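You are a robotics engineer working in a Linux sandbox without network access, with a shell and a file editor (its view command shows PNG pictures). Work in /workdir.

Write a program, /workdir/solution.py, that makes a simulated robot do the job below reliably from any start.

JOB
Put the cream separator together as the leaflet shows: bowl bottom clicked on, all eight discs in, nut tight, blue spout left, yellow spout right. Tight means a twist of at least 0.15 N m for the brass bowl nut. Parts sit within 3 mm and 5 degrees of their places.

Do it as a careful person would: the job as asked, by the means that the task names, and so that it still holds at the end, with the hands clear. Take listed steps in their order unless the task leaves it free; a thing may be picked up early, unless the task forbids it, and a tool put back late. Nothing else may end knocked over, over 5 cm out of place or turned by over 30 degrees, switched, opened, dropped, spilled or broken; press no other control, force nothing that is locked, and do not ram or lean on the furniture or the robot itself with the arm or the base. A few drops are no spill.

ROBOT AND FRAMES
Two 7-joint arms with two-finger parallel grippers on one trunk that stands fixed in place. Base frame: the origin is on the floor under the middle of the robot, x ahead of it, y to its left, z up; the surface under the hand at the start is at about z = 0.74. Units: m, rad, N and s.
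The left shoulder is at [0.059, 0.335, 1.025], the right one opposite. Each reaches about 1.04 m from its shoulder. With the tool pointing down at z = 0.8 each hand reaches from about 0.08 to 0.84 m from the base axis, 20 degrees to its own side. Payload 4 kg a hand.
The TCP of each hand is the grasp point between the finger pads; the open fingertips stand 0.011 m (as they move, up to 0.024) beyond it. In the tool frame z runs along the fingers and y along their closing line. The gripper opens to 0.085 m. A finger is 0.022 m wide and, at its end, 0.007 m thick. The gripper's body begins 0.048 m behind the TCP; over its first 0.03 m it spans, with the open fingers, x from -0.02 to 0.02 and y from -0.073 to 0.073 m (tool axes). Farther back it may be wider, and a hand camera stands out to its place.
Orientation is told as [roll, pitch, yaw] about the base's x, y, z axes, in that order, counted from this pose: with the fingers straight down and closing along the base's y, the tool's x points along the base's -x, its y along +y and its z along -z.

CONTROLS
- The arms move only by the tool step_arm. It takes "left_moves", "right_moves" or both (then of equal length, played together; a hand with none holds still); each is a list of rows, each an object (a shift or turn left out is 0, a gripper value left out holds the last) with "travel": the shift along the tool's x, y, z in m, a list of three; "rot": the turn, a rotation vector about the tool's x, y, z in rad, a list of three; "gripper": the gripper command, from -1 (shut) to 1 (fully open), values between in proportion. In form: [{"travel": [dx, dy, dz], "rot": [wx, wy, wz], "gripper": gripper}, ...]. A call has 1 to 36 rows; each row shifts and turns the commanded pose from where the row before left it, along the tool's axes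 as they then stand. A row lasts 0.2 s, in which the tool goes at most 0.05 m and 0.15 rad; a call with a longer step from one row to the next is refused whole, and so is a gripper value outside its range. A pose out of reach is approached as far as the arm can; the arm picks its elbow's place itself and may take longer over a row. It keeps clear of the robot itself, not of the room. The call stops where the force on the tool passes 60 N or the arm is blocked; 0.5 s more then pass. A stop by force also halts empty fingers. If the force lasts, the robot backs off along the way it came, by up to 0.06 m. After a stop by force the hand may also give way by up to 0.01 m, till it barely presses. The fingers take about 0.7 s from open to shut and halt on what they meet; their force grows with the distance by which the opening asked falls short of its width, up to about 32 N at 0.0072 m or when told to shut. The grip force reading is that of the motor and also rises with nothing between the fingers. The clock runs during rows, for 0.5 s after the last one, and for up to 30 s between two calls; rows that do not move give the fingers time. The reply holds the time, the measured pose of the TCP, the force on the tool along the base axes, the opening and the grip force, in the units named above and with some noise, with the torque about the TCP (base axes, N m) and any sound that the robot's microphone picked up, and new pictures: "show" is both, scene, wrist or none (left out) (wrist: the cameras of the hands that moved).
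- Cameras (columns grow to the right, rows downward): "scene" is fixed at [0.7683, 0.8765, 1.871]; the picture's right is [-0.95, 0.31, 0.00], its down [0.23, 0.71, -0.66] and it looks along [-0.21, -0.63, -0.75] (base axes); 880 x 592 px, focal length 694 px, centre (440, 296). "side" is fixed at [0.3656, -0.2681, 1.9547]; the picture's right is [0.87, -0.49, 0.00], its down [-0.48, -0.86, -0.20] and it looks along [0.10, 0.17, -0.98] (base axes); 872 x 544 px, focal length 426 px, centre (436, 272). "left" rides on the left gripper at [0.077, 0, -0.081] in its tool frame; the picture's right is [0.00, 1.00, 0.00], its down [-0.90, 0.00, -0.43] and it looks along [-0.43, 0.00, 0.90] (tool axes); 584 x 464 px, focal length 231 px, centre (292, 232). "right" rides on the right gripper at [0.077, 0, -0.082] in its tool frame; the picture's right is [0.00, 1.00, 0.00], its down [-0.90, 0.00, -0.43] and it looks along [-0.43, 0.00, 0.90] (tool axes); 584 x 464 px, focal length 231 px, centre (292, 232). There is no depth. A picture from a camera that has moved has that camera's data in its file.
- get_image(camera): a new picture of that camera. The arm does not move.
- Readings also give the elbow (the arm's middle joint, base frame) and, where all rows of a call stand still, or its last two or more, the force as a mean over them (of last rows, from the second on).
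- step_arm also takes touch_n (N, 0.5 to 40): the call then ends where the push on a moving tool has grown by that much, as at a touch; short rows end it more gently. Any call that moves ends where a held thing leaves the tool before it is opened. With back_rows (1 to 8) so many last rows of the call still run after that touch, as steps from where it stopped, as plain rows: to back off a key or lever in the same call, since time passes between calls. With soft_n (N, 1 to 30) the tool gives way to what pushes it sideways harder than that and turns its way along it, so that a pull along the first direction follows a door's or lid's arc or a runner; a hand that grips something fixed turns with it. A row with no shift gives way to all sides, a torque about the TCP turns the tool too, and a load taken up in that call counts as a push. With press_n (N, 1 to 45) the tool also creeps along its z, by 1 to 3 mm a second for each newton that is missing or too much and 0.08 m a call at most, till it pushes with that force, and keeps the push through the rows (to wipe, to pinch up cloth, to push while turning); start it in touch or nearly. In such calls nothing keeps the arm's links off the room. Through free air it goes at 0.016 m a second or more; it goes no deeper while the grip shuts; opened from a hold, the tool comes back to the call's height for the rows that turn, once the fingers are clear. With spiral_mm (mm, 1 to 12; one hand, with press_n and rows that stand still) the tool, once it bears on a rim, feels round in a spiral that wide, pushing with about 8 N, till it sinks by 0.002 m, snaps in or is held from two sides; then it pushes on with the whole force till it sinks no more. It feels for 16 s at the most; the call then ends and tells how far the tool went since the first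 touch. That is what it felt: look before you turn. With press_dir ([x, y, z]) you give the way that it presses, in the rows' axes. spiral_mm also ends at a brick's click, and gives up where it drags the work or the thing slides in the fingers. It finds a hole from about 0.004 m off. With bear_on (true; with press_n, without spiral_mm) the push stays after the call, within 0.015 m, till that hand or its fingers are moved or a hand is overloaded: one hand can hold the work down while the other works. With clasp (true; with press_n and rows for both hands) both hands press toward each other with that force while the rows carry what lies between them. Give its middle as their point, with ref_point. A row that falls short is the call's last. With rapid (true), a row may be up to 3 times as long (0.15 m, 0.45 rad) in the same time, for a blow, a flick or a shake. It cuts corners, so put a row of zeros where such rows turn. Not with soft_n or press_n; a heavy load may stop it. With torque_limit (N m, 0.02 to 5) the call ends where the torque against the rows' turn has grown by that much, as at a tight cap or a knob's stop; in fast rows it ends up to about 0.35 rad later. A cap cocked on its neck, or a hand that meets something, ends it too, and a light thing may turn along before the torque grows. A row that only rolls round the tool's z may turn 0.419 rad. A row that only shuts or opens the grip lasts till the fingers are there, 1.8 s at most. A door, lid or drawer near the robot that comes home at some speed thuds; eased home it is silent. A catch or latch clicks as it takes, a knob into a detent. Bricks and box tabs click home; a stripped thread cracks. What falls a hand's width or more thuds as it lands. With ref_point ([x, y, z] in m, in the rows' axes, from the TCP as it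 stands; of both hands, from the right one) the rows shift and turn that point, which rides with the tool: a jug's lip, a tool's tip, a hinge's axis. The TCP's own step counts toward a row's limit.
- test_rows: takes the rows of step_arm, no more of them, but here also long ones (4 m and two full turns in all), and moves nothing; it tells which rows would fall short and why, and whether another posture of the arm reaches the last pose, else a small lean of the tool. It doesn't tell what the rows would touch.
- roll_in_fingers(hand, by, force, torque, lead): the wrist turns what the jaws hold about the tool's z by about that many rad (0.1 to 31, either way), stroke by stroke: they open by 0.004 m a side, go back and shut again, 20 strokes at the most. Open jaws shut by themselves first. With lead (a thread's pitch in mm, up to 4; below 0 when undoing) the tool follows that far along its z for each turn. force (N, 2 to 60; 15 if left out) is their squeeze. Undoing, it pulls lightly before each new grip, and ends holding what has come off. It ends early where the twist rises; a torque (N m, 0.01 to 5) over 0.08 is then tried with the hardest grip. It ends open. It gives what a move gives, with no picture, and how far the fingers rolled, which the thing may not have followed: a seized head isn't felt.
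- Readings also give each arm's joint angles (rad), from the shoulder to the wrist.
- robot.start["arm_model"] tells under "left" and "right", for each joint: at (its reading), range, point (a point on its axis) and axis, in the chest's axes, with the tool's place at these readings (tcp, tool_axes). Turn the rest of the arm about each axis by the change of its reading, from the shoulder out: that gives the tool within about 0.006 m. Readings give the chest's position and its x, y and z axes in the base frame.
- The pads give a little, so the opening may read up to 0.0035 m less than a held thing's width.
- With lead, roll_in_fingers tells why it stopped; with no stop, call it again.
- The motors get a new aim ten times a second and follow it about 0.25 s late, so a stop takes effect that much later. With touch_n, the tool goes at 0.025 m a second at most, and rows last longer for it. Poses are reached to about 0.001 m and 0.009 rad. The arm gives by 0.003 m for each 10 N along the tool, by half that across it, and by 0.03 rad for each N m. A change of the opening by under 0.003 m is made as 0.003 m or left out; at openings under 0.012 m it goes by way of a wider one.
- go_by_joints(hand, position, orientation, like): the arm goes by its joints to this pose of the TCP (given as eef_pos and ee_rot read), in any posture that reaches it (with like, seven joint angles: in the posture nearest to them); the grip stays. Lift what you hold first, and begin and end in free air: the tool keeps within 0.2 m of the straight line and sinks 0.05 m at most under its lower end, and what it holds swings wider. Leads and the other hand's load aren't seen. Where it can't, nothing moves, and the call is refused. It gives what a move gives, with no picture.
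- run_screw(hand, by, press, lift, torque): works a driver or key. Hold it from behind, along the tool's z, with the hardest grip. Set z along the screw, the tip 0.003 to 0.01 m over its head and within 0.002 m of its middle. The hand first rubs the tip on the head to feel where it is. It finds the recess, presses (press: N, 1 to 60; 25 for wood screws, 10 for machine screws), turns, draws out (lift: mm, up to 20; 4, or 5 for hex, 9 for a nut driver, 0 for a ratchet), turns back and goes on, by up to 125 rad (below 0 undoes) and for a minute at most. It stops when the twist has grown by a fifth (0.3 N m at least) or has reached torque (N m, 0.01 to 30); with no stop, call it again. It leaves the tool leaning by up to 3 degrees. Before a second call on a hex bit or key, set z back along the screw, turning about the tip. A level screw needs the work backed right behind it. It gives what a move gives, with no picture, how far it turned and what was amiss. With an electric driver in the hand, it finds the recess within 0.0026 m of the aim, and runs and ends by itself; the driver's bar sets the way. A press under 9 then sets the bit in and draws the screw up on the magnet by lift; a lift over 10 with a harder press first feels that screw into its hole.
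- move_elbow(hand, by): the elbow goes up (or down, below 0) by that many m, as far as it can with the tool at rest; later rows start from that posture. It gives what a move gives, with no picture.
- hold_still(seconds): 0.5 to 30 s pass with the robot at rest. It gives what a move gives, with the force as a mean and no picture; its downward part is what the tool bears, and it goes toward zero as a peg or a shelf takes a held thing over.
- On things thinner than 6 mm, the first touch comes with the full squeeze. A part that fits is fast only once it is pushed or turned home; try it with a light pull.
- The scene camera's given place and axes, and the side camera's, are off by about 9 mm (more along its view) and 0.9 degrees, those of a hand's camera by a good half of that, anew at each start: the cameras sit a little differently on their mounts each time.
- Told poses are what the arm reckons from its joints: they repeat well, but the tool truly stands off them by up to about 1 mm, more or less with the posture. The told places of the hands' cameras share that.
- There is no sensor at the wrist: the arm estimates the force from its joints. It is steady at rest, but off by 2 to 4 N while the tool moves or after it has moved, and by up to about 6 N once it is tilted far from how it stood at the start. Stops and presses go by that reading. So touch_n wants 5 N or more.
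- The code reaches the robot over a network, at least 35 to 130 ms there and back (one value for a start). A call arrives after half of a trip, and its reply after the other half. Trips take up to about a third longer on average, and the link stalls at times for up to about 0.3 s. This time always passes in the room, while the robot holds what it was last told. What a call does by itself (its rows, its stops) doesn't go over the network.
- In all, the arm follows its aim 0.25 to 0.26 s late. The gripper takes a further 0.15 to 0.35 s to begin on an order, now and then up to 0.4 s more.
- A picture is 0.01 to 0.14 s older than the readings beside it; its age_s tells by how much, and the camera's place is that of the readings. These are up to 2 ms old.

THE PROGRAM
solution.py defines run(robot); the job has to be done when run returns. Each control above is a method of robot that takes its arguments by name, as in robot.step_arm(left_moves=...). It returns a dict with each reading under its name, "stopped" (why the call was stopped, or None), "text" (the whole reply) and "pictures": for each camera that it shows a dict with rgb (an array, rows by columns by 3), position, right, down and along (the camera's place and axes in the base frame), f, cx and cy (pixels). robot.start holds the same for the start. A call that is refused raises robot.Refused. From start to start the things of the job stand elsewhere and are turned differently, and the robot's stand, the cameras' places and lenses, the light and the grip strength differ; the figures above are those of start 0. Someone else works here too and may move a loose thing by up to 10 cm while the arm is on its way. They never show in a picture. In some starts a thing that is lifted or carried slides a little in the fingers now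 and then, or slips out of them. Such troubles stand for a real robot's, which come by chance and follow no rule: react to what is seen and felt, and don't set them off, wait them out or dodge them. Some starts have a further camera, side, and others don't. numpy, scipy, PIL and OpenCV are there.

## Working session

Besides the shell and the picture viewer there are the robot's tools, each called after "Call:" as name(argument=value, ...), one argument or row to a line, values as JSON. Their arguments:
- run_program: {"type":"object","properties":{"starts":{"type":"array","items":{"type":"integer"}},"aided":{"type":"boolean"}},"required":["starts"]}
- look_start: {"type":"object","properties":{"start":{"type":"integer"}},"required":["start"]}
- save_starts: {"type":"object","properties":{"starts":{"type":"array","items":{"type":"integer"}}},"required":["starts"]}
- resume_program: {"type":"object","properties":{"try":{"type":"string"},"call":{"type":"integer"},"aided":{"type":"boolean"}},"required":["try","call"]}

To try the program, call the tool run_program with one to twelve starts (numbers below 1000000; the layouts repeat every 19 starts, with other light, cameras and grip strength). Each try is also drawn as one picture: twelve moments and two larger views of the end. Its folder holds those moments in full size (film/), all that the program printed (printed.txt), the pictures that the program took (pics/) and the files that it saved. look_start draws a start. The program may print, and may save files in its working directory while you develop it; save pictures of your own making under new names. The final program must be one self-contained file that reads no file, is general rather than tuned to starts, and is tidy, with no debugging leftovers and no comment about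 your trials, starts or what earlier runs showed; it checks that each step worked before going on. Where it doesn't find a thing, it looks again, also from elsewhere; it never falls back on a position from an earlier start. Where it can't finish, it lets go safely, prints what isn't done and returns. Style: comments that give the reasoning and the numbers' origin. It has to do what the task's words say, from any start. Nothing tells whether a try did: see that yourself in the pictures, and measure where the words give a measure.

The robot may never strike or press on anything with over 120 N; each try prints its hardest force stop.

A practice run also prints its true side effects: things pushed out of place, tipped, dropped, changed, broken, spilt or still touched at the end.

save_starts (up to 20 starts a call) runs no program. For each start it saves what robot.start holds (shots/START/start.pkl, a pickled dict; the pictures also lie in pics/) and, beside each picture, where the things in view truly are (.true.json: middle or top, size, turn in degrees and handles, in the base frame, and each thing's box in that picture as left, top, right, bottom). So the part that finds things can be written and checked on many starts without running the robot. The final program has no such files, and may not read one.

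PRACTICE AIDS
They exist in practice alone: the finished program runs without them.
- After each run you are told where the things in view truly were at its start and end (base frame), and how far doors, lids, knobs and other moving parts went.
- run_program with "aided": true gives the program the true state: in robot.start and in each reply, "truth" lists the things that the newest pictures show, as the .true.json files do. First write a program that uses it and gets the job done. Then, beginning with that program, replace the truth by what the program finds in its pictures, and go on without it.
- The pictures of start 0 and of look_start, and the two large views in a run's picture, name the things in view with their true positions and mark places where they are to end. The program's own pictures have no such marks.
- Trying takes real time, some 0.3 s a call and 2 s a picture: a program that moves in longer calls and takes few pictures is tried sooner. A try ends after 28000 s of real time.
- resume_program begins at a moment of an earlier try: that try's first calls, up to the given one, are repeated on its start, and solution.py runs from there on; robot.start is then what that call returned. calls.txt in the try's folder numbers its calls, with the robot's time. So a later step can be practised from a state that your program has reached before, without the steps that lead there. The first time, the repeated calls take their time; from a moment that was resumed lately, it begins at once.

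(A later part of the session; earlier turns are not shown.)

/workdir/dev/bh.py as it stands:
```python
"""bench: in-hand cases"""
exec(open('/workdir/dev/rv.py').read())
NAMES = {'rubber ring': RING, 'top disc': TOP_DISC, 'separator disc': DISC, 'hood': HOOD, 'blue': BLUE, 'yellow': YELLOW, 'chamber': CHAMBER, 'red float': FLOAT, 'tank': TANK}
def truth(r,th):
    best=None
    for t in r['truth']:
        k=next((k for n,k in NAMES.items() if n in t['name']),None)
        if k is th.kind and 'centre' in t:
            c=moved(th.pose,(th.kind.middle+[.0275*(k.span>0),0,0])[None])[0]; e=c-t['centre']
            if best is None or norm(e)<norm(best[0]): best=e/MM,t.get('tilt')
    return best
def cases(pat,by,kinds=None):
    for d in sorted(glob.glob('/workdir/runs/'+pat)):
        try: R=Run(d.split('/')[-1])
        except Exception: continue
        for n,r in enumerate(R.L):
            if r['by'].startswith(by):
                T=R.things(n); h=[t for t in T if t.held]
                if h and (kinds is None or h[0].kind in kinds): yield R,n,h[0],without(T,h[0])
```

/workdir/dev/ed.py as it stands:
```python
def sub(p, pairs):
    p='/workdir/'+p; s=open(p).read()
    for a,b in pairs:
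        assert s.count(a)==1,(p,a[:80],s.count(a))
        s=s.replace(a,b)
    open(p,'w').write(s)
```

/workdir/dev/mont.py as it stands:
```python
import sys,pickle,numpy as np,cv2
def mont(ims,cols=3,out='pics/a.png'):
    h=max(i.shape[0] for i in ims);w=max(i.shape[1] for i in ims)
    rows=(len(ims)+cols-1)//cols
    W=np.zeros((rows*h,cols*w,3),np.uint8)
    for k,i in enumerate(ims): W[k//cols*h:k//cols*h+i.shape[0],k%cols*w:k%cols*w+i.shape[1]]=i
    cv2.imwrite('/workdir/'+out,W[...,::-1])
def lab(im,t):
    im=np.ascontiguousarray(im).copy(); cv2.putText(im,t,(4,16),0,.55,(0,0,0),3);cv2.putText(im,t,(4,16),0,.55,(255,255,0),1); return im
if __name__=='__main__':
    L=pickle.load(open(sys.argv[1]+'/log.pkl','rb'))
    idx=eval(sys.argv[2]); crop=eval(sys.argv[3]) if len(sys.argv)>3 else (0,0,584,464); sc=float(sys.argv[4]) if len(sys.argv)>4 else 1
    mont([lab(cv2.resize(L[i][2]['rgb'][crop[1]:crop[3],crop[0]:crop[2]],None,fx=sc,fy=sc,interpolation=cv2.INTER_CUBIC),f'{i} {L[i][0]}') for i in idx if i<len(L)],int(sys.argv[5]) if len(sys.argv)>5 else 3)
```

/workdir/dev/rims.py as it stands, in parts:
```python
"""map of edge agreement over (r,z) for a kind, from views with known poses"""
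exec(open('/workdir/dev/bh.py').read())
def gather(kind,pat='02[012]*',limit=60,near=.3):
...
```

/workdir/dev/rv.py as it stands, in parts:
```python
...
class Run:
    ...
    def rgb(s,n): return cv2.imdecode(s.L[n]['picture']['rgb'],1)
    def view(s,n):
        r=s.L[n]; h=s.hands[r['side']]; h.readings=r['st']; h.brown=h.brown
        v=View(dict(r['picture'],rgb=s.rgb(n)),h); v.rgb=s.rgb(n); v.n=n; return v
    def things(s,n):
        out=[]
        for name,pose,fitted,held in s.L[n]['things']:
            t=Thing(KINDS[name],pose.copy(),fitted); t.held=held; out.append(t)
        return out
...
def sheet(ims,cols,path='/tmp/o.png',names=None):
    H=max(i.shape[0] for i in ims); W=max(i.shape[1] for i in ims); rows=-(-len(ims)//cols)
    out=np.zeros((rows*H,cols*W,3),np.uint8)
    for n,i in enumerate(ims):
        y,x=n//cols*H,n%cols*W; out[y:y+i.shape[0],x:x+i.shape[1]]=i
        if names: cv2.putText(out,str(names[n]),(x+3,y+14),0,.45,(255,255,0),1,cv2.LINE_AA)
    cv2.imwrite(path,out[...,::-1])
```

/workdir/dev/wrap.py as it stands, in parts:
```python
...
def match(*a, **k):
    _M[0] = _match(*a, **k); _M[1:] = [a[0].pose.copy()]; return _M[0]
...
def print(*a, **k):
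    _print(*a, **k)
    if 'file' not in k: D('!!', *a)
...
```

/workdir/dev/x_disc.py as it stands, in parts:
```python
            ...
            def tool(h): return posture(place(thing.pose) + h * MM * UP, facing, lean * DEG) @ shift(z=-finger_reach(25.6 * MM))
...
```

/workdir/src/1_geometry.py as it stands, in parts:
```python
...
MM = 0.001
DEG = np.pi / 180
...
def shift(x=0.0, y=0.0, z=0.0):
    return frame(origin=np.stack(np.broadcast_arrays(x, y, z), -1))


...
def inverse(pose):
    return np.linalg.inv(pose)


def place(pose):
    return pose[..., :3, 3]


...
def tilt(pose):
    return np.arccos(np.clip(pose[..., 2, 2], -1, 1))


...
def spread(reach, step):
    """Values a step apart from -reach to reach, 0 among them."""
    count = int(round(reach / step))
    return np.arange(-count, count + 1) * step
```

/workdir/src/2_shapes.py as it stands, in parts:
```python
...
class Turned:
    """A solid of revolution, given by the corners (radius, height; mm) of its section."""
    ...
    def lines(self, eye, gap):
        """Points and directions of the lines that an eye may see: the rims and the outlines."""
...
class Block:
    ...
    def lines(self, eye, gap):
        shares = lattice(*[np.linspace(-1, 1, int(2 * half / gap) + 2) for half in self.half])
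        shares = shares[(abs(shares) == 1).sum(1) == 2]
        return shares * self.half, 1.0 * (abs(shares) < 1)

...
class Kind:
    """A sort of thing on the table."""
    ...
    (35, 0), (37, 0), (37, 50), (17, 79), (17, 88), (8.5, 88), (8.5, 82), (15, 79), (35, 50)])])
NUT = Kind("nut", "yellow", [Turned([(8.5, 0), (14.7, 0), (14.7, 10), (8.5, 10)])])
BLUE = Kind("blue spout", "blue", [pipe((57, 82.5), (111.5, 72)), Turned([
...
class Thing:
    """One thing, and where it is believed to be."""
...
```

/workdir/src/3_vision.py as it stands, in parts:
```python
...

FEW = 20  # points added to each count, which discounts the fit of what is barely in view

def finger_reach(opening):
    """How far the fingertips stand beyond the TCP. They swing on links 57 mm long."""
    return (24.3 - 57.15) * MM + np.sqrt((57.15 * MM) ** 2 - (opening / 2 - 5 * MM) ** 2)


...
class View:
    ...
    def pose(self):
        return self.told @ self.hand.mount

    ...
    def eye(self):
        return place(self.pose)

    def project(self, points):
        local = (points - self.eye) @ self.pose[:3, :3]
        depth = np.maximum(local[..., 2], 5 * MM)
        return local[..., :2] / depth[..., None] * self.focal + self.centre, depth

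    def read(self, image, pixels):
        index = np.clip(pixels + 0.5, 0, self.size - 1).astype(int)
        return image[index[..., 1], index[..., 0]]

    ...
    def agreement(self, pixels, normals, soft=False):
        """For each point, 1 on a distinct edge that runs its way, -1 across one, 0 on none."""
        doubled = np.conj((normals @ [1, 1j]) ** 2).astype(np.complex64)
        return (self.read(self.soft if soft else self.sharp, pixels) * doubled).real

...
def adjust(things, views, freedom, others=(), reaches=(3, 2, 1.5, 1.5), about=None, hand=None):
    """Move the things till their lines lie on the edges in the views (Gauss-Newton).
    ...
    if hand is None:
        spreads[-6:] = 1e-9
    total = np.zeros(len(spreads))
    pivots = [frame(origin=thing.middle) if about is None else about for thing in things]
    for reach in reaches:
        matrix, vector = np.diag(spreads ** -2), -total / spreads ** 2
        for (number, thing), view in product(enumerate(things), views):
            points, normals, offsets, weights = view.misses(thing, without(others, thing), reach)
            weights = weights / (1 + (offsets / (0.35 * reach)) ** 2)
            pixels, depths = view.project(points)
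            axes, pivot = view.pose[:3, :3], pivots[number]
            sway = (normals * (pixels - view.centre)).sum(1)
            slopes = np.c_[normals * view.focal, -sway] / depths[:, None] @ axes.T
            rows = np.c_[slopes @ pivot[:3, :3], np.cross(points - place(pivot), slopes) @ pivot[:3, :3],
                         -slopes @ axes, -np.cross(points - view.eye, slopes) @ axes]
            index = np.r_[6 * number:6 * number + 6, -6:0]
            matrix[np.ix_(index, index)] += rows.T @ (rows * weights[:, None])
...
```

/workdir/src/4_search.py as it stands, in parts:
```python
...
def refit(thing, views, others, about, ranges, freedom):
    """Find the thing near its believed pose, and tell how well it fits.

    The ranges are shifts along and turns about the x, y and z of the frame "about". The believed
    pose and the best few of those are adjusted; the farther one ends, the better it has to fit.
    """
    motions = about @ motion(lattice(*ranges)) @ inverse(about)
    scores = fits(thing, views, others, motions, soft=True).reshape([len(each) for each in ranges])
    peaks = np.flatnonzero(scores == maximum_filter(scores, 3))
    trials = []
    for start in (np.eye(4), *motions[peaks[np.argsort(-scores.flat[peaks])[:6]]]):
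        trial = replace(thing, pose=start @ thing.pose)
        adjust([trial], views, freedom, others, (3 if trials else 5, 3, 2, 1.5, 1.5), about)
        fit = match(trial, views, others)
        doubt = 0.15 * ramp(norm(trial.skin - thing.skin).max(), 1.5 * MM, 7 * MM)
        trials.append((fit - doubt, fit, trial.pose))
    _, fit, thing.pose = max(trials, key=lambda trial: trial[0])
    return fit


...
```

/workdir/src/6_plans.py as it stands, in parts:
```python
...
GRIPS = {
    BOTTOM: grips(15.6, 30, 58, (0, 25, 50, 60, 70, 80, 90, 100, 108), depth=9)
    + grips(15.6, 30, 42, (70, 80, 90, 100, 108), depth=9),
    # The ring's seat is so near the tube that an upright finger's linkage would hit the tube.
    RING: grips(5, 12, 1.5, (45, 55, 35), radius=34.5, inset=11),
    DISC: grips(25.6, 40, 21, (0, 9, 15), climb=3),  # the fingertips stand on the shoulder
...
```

```bash
cd /workdir; awk '$2>650 && $2<700' runs/023_start47/calls.txt; cat > /tmp/a.py <<'EOF'
exec(open('/workdir/dev/rv.py').read())
R=Run('023_start47'); ims=[]
for n in (106,107,108):
    v=R.view(n); T=R.things(n); t=[t for t in T if t.kind is NUT][0]
    print(R.L[n]['st'], place(v.tool)/MM, place(inverse(v.tool)@t.pose)/MM)
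    ims.append(cv2.resize(v.rgb[215:345,227:357],None,fx=4,fy=4,interpolation=cv2.INTER_CUBIC))
R=Run('023_start39')
for n in (140,141,142):
    v=R.view(n); ims.append(cv2.resize(v.rgb[215:345,227:357],None,fx=4,fy=4,interpolation=cv2.INTER_CUBIC))
sheet(ims,3)
EOF
python3 /tmp/a.py | cut -c1-700
```

```text
462 651.5 s step_arm
463 652.9 s step_arm
464 653.0 s get_image
465 653.4 s test_rows
466 657.4 s step_arm
467 657.5 s get_image
468 659.0 s step_arm
469 660.0 s step_arm
470 661.0 s step_arm
471 662.1 s step_arm
472 663.9 s step_arm
473 664.0 s get_image
474 687.3 s roll_in_fingers
475 688.7 s step_arm
476 690.1 s step_arm
477 691.1 s step_arm
478 692.3 s step_arm
479 695.0 s roll_in_fingers
480 696.4 s step_arm
481 697.8 s step_arm
482 698.7 s step_arm
483 699.9 s step_arm
{'right_eef_pos': [0.6752, -0.0471, 0.8001], 'right_ee_rot': [-0.002, -0.003, 3.136], 'right_wrist_force': [0.0, 0.5, -1.5], 'right_moment': [-0.14, 0.24, -0.04], 'right_opening': 0.0293, 'right_finger_force': 43.8, 'right_joint angles': [0.642, 1.173, 0.691, 0.784, -0.649, 1.346, -0.168], 'right_elbow': [0.3759, -0.102, 1.1838], "right joints allow a turn about the tool's z of": [2.967, -3.491], 'right_mean force': [-0.18, 1.66, 0.42]} [675.7 -47.6 800.1] [-0.6 -0.9 25. ]
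{'right_eef_pos': [0.5589, -0.079, 0.9528], 'right_ee_rot': [0.002, -0.005, -3.138], 'right_wrist_force': [-0.2, 0.7, 0.1], 'right_moment': [-0.13, 0.12, 0.06], 'right_opening': 0.0293, 'right_finger_force': 43.9, 'right_joint angles': [0.848, 0.747, 0.773, 1.225, -0.506, 1.367, -0.106], 'right_elbow': [0.2568, -0.1179, 1.3311], "right joints allow a turn about the tool's z of": [3.316, -4.014], 'right_mean force': [-0.18, 1.66, 0.42]} [559.4 -79.4 952.5] [-0.8 -1.6 24. ]
{'right_eef_pos': [0.59, -0.0802, 0.941], 'right_ee_rot': [0.012, -0.014, 3.142], 'right_wrist_force': [0.3, 1.8, 2.5], 'right_moment': [-0.03, 0.04, 0.09], 'right_opening': 0.03, 'right_finger_force': 43.8, 'right_joint angles': [0.775, 0.824, 0.747, 1.101, -0.52, 1.412, -0.113], 'right_elbow': [0.2878, -0.1172, 1.3082], "right joints allow a turn about the tool's z of": [3.142, -3.84], 'right_mean force': [-0.18, 1.66, 0.42]} [590.1 -80.8 940.8] [-1.5 -1.4 25.9]
```

View /tmp/o.png

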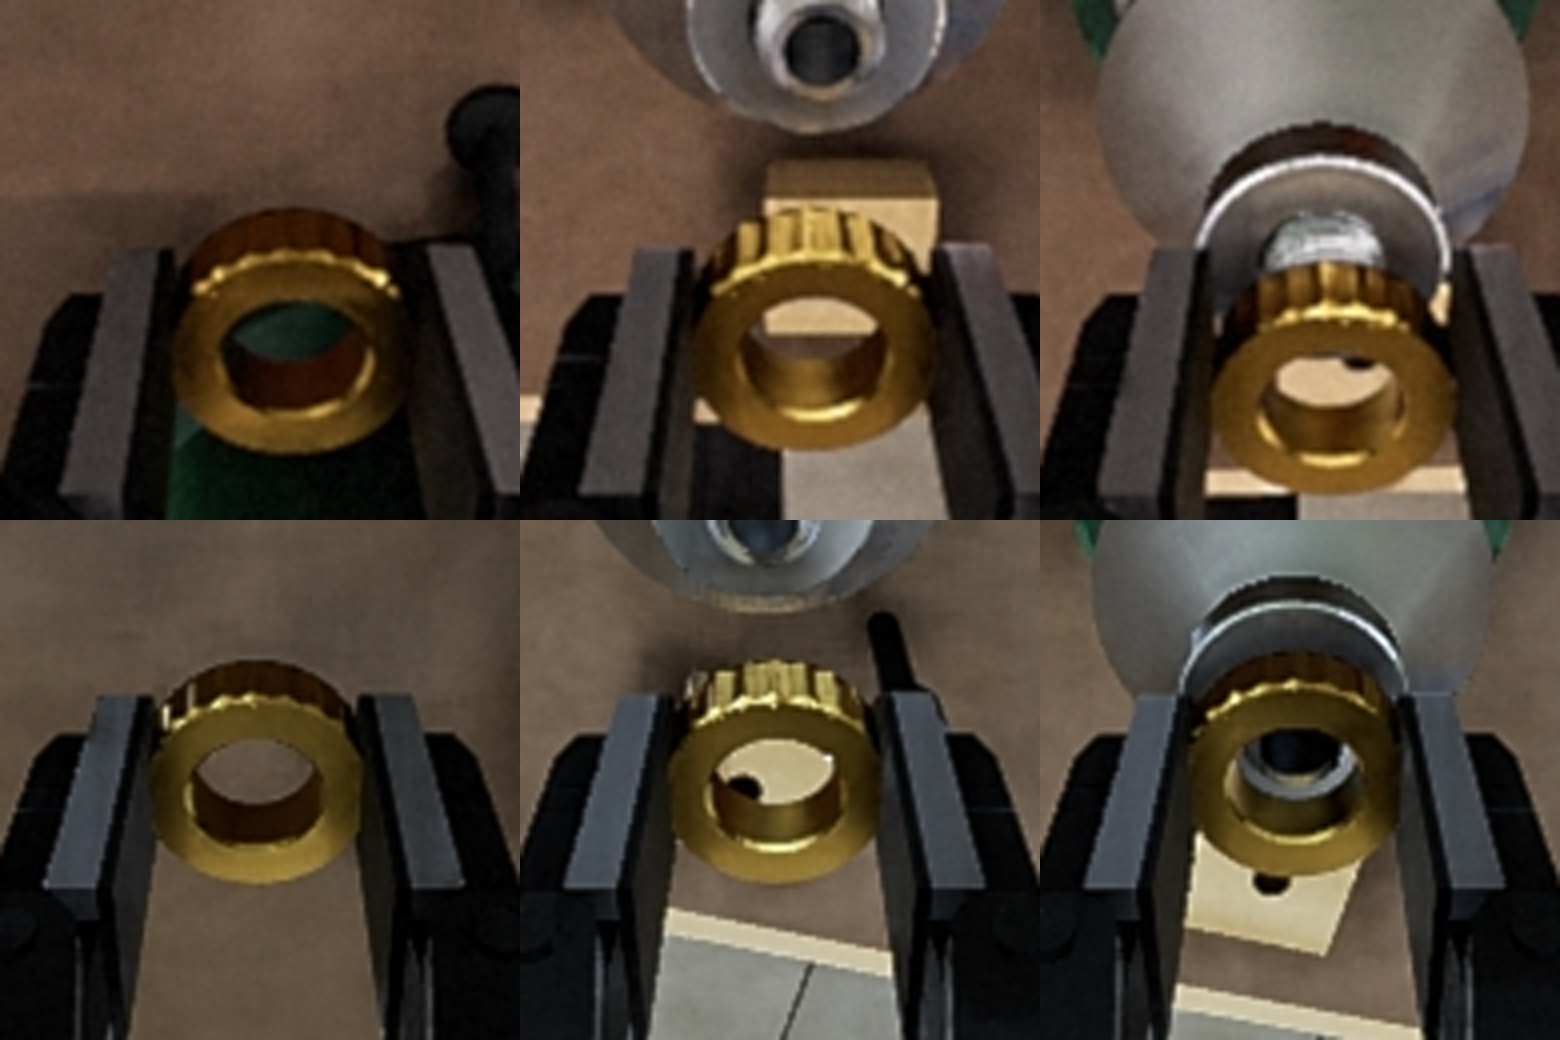

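```bash
cd /workdir; cat dev/rims.py; cat > /tmp/a.py <<'EOF'
exec(open('/workdir/dev/bh.py').read())
ims=[];names=[]
for R,n,h,T in cases('02[23]*',('take','aim','insert','seen','find'),[NUT]):
    v=R.view(n)
    pads = v.tool @ shift(z=finger_reach(v.opening) - 5 * MM)
    s=replace(h)
    f=refit(s,[v],T,pads,[spread(6*MM,3*MM),[0],np.arange(-9,10,3)*MM,spread(6*DEG,3*DEG),spread(12*DEG,3*DEG),[0]],[MM,MM,MM,2*DEG,3*DEG,DEG])
    u,_=v.project(s.middle); x0,y0=int(u[0])-40,int(u[1])-40
    im=cv2.resize(v.rgb[y0:y0+80,x0:x0+80],None,fx=5,fy=5,interpolation=cv2.INTER_CUBIC)
    P,N=v.lines(s,T,gap=3); px=v.project(P)[0]; a=v.agreement(px,N)
    for (x,y),q in zip((px-[x0,y0]+.5)*5,a): cv2.circle(im,(int(x),int(y)),2,(0,255,0) if q>.5 else (255,0,0) if q<0 else (0,128,255),-1)
    ims.append(im); names.append('%s %d %.2f %s'%(R.dir[-2:],n,f,place(inverse(v.tool)@s.pose)/MM))
sheet(ims[:8],4,names=names); print(names)
EOF
python3 /tmp/a.py
```

```text
"""map of edge agreement over (r,z) for a kind, from views with known poses"""
exec(open('/workdir/dev/bh.py').read())
def gather(kind,pat='02[012]*',limit=60,near=.3):
    out=[]
    for d in sorted(glob.glob('/workdir/runs/'+pat)):
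        try: R=Run(d.split('/')[-1])
        except Exception: continue
        for n,r in enumerate(R.L):
            if not r['by'].startswith('look_at'): continue
            T=R.things(n)
            for t in T:
                if t.kind is kind and not t.held and norm(t.middle-r['picture']['position'])<near:
                    tr=truth(r,t)
                    if tr and tr[1]==0 and norm(tr[0])<3: out.append((R,n,t,without(T,t)))
    return out[::1+len(out)//limit]
def emap(kind,items,rs,zs):
    tot=np.zeros((len(zs),len(rs))); cnt=tot+1e-6
    ang=np.linspace(0,2*np.pi,90,endpoint=False); c,s=np.cos(ang),np.sin(ang)
    for R,n,t,o in items:
        v=R.view(n); adjust([t],[v],[MM,MM,0,0,0,0],o)
        if match(replace(t),[v],o)<.45: continue
        for i,z in enumerate(zs):
            P=np.stack([np.outer(rs,c),np.outer(rs,s),np.zeros((len(rs),90))+z],-1)*MM
            Dd=np.broadcast_to(np.c_[-s,c,0*s],P.shape)
            P=moved(t.pose,P.reshape(-1,3)); Dd=Dd.reshape(-1,3)@t.pose[:3,:3].T
            px=v.project(P)[0]; keep=v.read(v.free,px)
            Q=P+unit(v.eye-P)*3*MM
            for th in [t]+o: keep[keep]=~th.hides(Q[keep],v.eye)
            al=unit(v.project(P+.1*MM*Dd)[0]-px); nr=al[:,::-1]*[1,-1]
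            a=v.agreement(px,nr)*keep
            tot[i]+=a.reshape(len(rs),-1).sum(1); cnt[i]+=keep.reshape(len(rs),-1).sum(1)
    return tot/(cnt+150)
def draw(kind,M,rs,zs,sc=8):
    im=cv2.resize((np.clip(M[::-1],0,1)**2*255).astype(np.uint8),None,fx=sc/2,fy=sc/2,interpolation=cv2.INTER_NEAREST)
    im=np.dstack([im]*3).copy(); c=kind.solids[-1].corners/MM
    cv2.polylines(im,[np.round(np.c_[(c[:,0]-rs[0]+.25)*sc,(zs[-1]-c[:,1]+.25)*sc]).astype(np.int32)],True,(255,0,0),1)
    for r in range(0,int(rs[-1]),10): cv2.putText(im,str(r),(int(r*sc),im.shape[0]-2),0,.35,(0,255,0))
    for z in range(0,int(zs[-1]),10): cv2.putText(im,str(z),(0,int((zs[-1]-z)*sc)),0,.35,(0,255,0))
    return im
['39 80 0.61 [-1.3  0.3 25.9]', '39 81 0.49 [-3.1  0.4 28.4]', '41 72 0.63 [-1.6  0.3 25.6]', '41 73 0.56 [-3.5  0.4 28.2]', '43 82 0.55 [-0.6  0.2 25.2]', '43 83 0.46 [-1.1  0.2 26.3]', '44 79 0.71 [-1.5 -0.1 25. ]', '44 80 0.66 [-1.9 -0.  25.7]', '45 92 0.62 [-1.1 -0.2 26.1]', '45 93 0.60 [-2.6 -0.1 27.9]', '46 77 0.72 [-1.2 -0.4 25.8]', '46 78 0.72 [-1.3 -0.3 26. ]', '39 140 0.58 [-1.6 -0.1 25.3]', '39 141 0.43 [-1.6 -0.  25.5]', '39 142 0.51 [-1.1  0.2 26.4]', '47 106 0.50 [-1.  -0.9 25. ]', '47 107 0.46 [-0.8 -1.1 24.9]', '47 108 0.43 [-9.4 -0.9 26.1]']
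```

View /tmp/o.png

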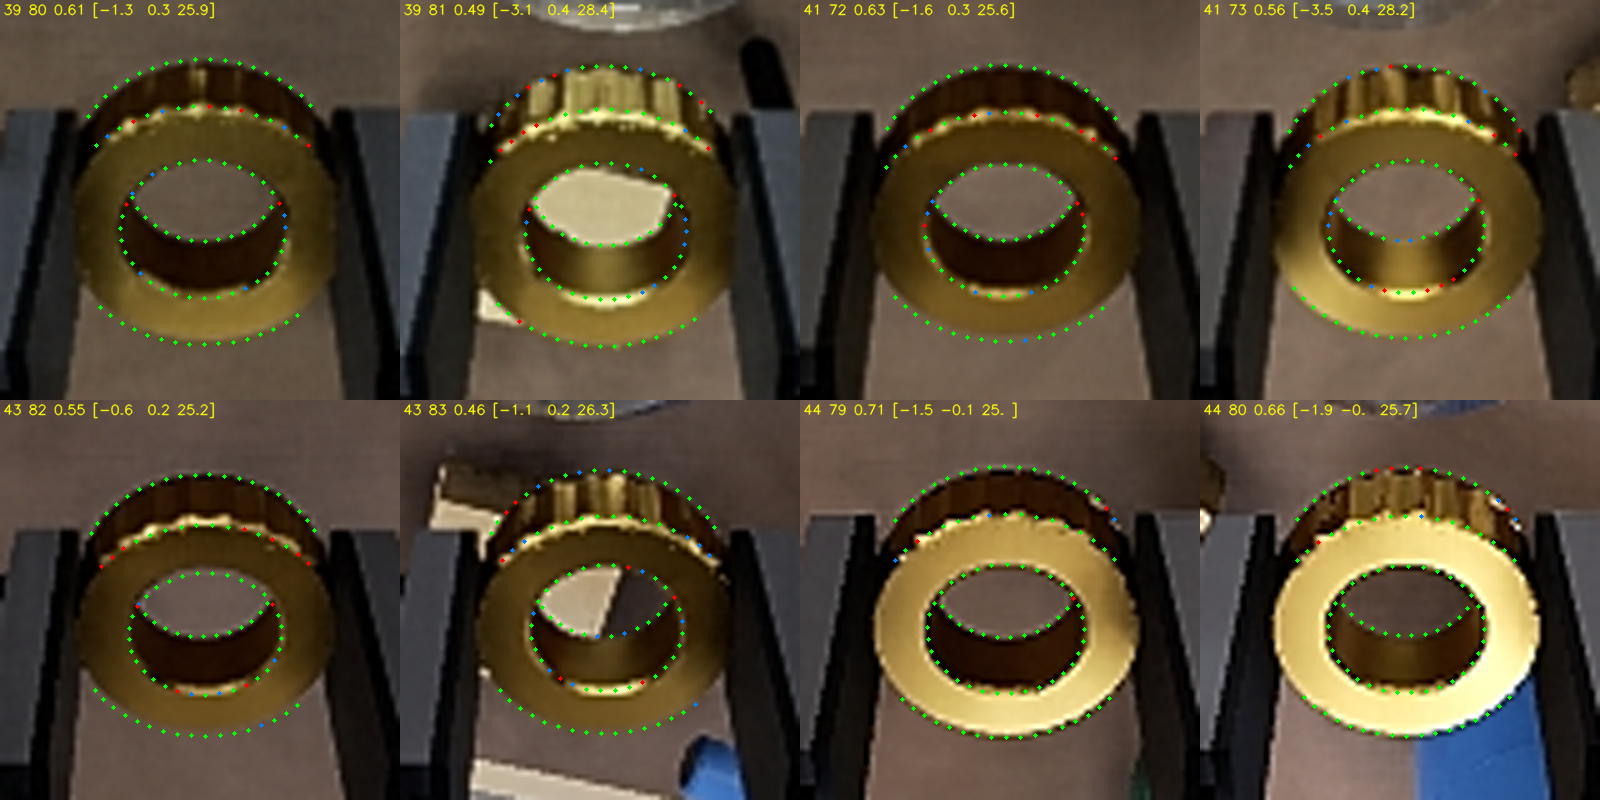

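```bash
cd /workdir; cat > /tmp/a.py <<'EOF'
exec(open('/workdir/dev/bh.py').read())
items=[]
for R,n,h,T in cases('02[23]*',('take','aim','insert','seen','find'),[NUT]):
    if R.dir.endswith('47') and n==108: continue
    v=R.view(n); items.append((v,T))
# nominal grip: axis on the tool's z, foot 1.5 mm beyond the tips
def nominal(v): return v.tool@inverse(GRIPS[NUT][0].pose)
print(place(inverse(GRIPS[NUT][0].pose))/MM)
def mk(p):
    Ro,c,r,d,H=p
    return Kind('nut','yellow',[Turned([(r+d,0),(Ro-c,0),(Ro,c),(Ro,H-c),(Ro-c,H),(r+d,H),(r,H-d),(r,d)] if c>0 and d>0 else [(r,0),(Ro,0),(Ro,H),(r,H)])])
def score(p,full=False):
    K=mk(p); out=[];P=[]
    for v,T in items:
        s=Thing(K,nominal(v)); pads = v.tool @ shift(z=finger_reach(v.opening) - 5 * MM)
        adjust([s],[v],[MM,MM,MM*full,2*DEG*full,3*DEG,0],T,(4,3,2,1.5,1.5),pads)
        out.append(match(s,[v],T)); P.append(np.r_[place(inverse(v.tool)@s.pose)/MM,tilt(s.pose@inverse(nominal(v))@np.eye(4))/DEG])
    return np.mean(out),np.min(out),np.mean(P,0),np.std(P,0)
for p in [(14.7,0,8.5,0,10),(14.3,0,8.5,0,10),(14.3,0,8.5,0,9.5),(14.3,0,8.5,0,9),(14,0,8.5,0,9.5),(14,0,8.3,0,9.5),(14.3,0,8.3,0,9.5),(14.3,0,8.7,0,9.5),(14.3,0,8.5,0,10.5),(14.8,.7,8.3,.4,9.5),(15,1,8.3,.4,10),(14.7,.6,8.3,.4,9)]:
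    print(p,'%.3f %.2f'%score(p)[:2],score(p)[2],'| full %.3f %.2f'%score(p,1)[:2],*score(p,1)[2:])
EOF
python3 /tmp/a.py
```

```text
[ 0. -0. 25.]
(14.7, 0, 8.5, 0, 10) 0.562 0.39 [-0.6 -0.1 25.   1.3] | full 0.557 0.33 [-0.9 -0.1 25.3  1.6] [0.4 0.4 0.3 0.7]
(14.3, 0, 8.5, 0, 10) 0.555 0.39 [-0.7 -0.1 25.   1.5] | full 0.558 0.37 [-0.5 -0.1 24.7  1.4] [0.3 0.4 0.2 0.8]
(14.3, 0, 8.5, 0, 9.5) 0.550 0.41 [-0.9 -0.1 25.   1.5] | full 0.554 0.44 [-0.4 -0.1 24.3  1.2] [0.3 0.4 0.3 0.7]
(14.3, 0, 8.5, 0, 9) 0.551 0.38 [-1.1 -0.1 25.   1.3] | full 0.553 0.40 [-0.3 -0.1 24.   1.1] [0.3 0.4 0.3 0.8]
(14, 0, 8.5, 0, 9.5) 0.543 0.37 [-0.9 -0.1 24.9  2.1] | full 0.551 0.40 [-0.1 -0.1 23.9  1.6] [0.3 0.4 0.4 0.7]
(14, 0, 8.3, 0, 9.5) 0.547 0.39 [-1.  -0.1 24.9  2.8] | full 0.555 0.41 [-0.2 -0.1 24.   2.2] [0.3 0.4 0.4 0.9]
(14.3, 0, 8.3, 0, 9.5) 0.560 0.41 [-0.9 -0.1 24.9  2.3] | full 0.552 0.36 [-0.5 -0.1 24.4  1.9] [0.3 0.4 0.3 0.9]
(14.3, 0, 8.7, 0, 9.5) 0.550 0.39 [-0.9 -0.1 25.   1.1] | full 0.561 0.42 [-0.3 -0.1 24.2  0.8] [0.3 0.4 0.2 0.6]
(14.3, 0, 8.5, 0, 10.5) 0.563 0.41 [-0.5 -0.1 25.   1.5] | full 0.564 0.42 [-0.6 -0.1 25.2  1.7] [0.3 0.4 0.2 0.9]
(14.8, 0.7, 8.3, 0.4, 9.5) 0.633 0.48 [-1.  -0.1 25.   1.8] | full 0.638 0.51 [-0.4 -0.1 24.3  1.3] [0.3 0.4 0.3 0.6]
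(15, 1, 8.3, 0.4, 10) 0.639 0.49 [-0.8 -0.1 25.   1.7] | full 0.642 0.51 [-0.8 -0.1 24.9  1.7] [0.3 0.4 0.3 0.7]
(14.7, 0.6, 8.3, 0.4, 9) 0.612 0.46 [-1.3 -0.1 24.9  2. ] | full 0.624 0.48 [-0.3 -0.1 23.7  1.1] [0.3 0.4 0.3 0.7]
```

```bash
cd /workdir; cat > /tmp/e3.py <<'EOF'
exec(open('/workdir/dev/ed.py').read())
sub('src/2_shapes.py',[("""[Turned([(8.5, 0), (14.7, 0), (14.7, 10), (8.5, 10)])])""","""[Turned([
    (8.7, 0), (14.1, 0), (14.8, 0.7), (14.8, 9), (14.1, 9.7), (8.7, 9.7), (8.3, 9.3), (8.3, 0.4)])])""")])
sub('src/3_vision.py',[("weights = weights / (1 + (offsets / (0.35 * reach)) ** 2)","weights = TRUST * weights / (1 + (offsets / (0.35 * reach)) ** 2)"),
("FEW = 20","TRUST = 0.25  # weight of an edge point that is a pixel off; low, as neighbours share their errors\nFEW = 20")])
sub('src/4_search.py',[("1.5 * MM, 7 * MM)","0.5 * MM, 5 * MM)")])
EOF
python3 /tmp/e3.py; cat > /tmp/a.py <<'EOF'
exec(open('/workdir/dev/bh.py').read())
import collections
items=[]
for R,n,h,T in cases('023*',('take','aim','insert')): items.append((R.view(n),R.L[n],h,T))
for R,n,h,T in cases('022_start4[135]',('take','aim','insert','find')): items.append((R.view(n),R.L[n],h,T))
print(len(items))
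for TRUST,fz in ((1,1),(.25,1),(.25,.6),(.1,.6)):
    E=collections.defaultdict(list); t0=time.time()
    for v,r,h,T in items[int(sys.argv[1])::2]:
        s=replace(h); pads = v.tool @ shift(z=finger_reach(v.opening) - 5 * MM)
        adjust([s],[v],[MM,MM,fz*MM,2*DEG,3*DEG,DEG],T,(5,3,2,1.5,1.5),pads); f=match(s,[v],T)
        tr=truth(r,s)
        if tr and f>.42: E[h.kind.name[:6]].append(np.r_[v.tool[:3,:3].T@tr[0],abs(tilt(s.pose)/DEG-tr[1]),f*10])
    print(TRUST,fz,' | '.join('%s %s'%(k,np.r_[np.sqrt(np.mean(np.square(e),0))]) for k,e in E.items()))
EOF
python3 /tmp/a.py 0 > /tmp/a0.txt & python3 /tmp/a.py 1; wait; cat /tmp/a0.txt
```

```text
218
1 1 rubber [0.9 0.8 0.7 1.7 7.5] | disc [153.3 257.   98.9   1.1   6.8] | top di [0.4 0.4 0.4 0.6 7.2] | hood [0.8 0.6 1.4 0.3 6.4] | blue s [0.5 0.6 0.4 0.3 7. ] | yellow [0.5 0.3 1.2 0.5 7.3] | float  [0.6 0.2 0.8 0.5 7.8] | float [1.  0.6 1.3 1.1 5.8] | tank [1.5 0.9 1.5 1.1 6.2]
0.25 1 rubber [0.8 0.8 0.6 2.  7.5] | disc [153.6 263.4 102.7   1.1   6.8] | top di [0.3 0.4 0.5 0.6 7.2] | hood [0.8 0.6 1.3 0.4 6.4] | blue s [0.5 0.6 0.4 0.3 7. ] | yellow [0.5 0.3 1.2 0.5 7.3] | float  [0.6 0.2 0.8 0.5 7.8] | float [0.7 0.6 0.9 1.1 5.8] | tank [1.7 1.2 1.8 1.2 6.1]
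0.25 0.6 rubber [0.8 0.8 0.7 2.1 7.5] | disc [153.7 270.  106.4   1.2   6.7] | top di [0.4 0.4 0.6 0.7 7.1] | hood [0.7 0.6 1.3 0.4 6.4] | blue s [0.6 0.7 0.3 0.4 7. ] | yellow [0.5 0.3 1.1 0.4 7.3] | float  [0.6 0.2 0.8 0.5 7.8] | float [0.7 0.6 0.8 1.  5.8] | tank [1.7 1.4 2.  1.3 6. ]
0.1 0.6 rubber [0.7 0.8 0.7 1.8 7.2] | disc [153.7 270.  106.4   1.1   6.6] | top di [0.4 0.5 0.6 0.6 7.1] | hood [0.7 0.6 1.3 0.5 6.4] | blue s [0.6 0.7 0.3 0.4 7. ] | yellow [0.6 0.3 1.1 0.5 7.3] | float  [0.6 0.2 0.8 0.6 7.8] | float [0.6 0.5 0.8 0.9 5.7] | tank [1.8 1.5 2.1 1.2 6. ]bash:  6882 Killed                     python3 /tmp/a.py 1
```

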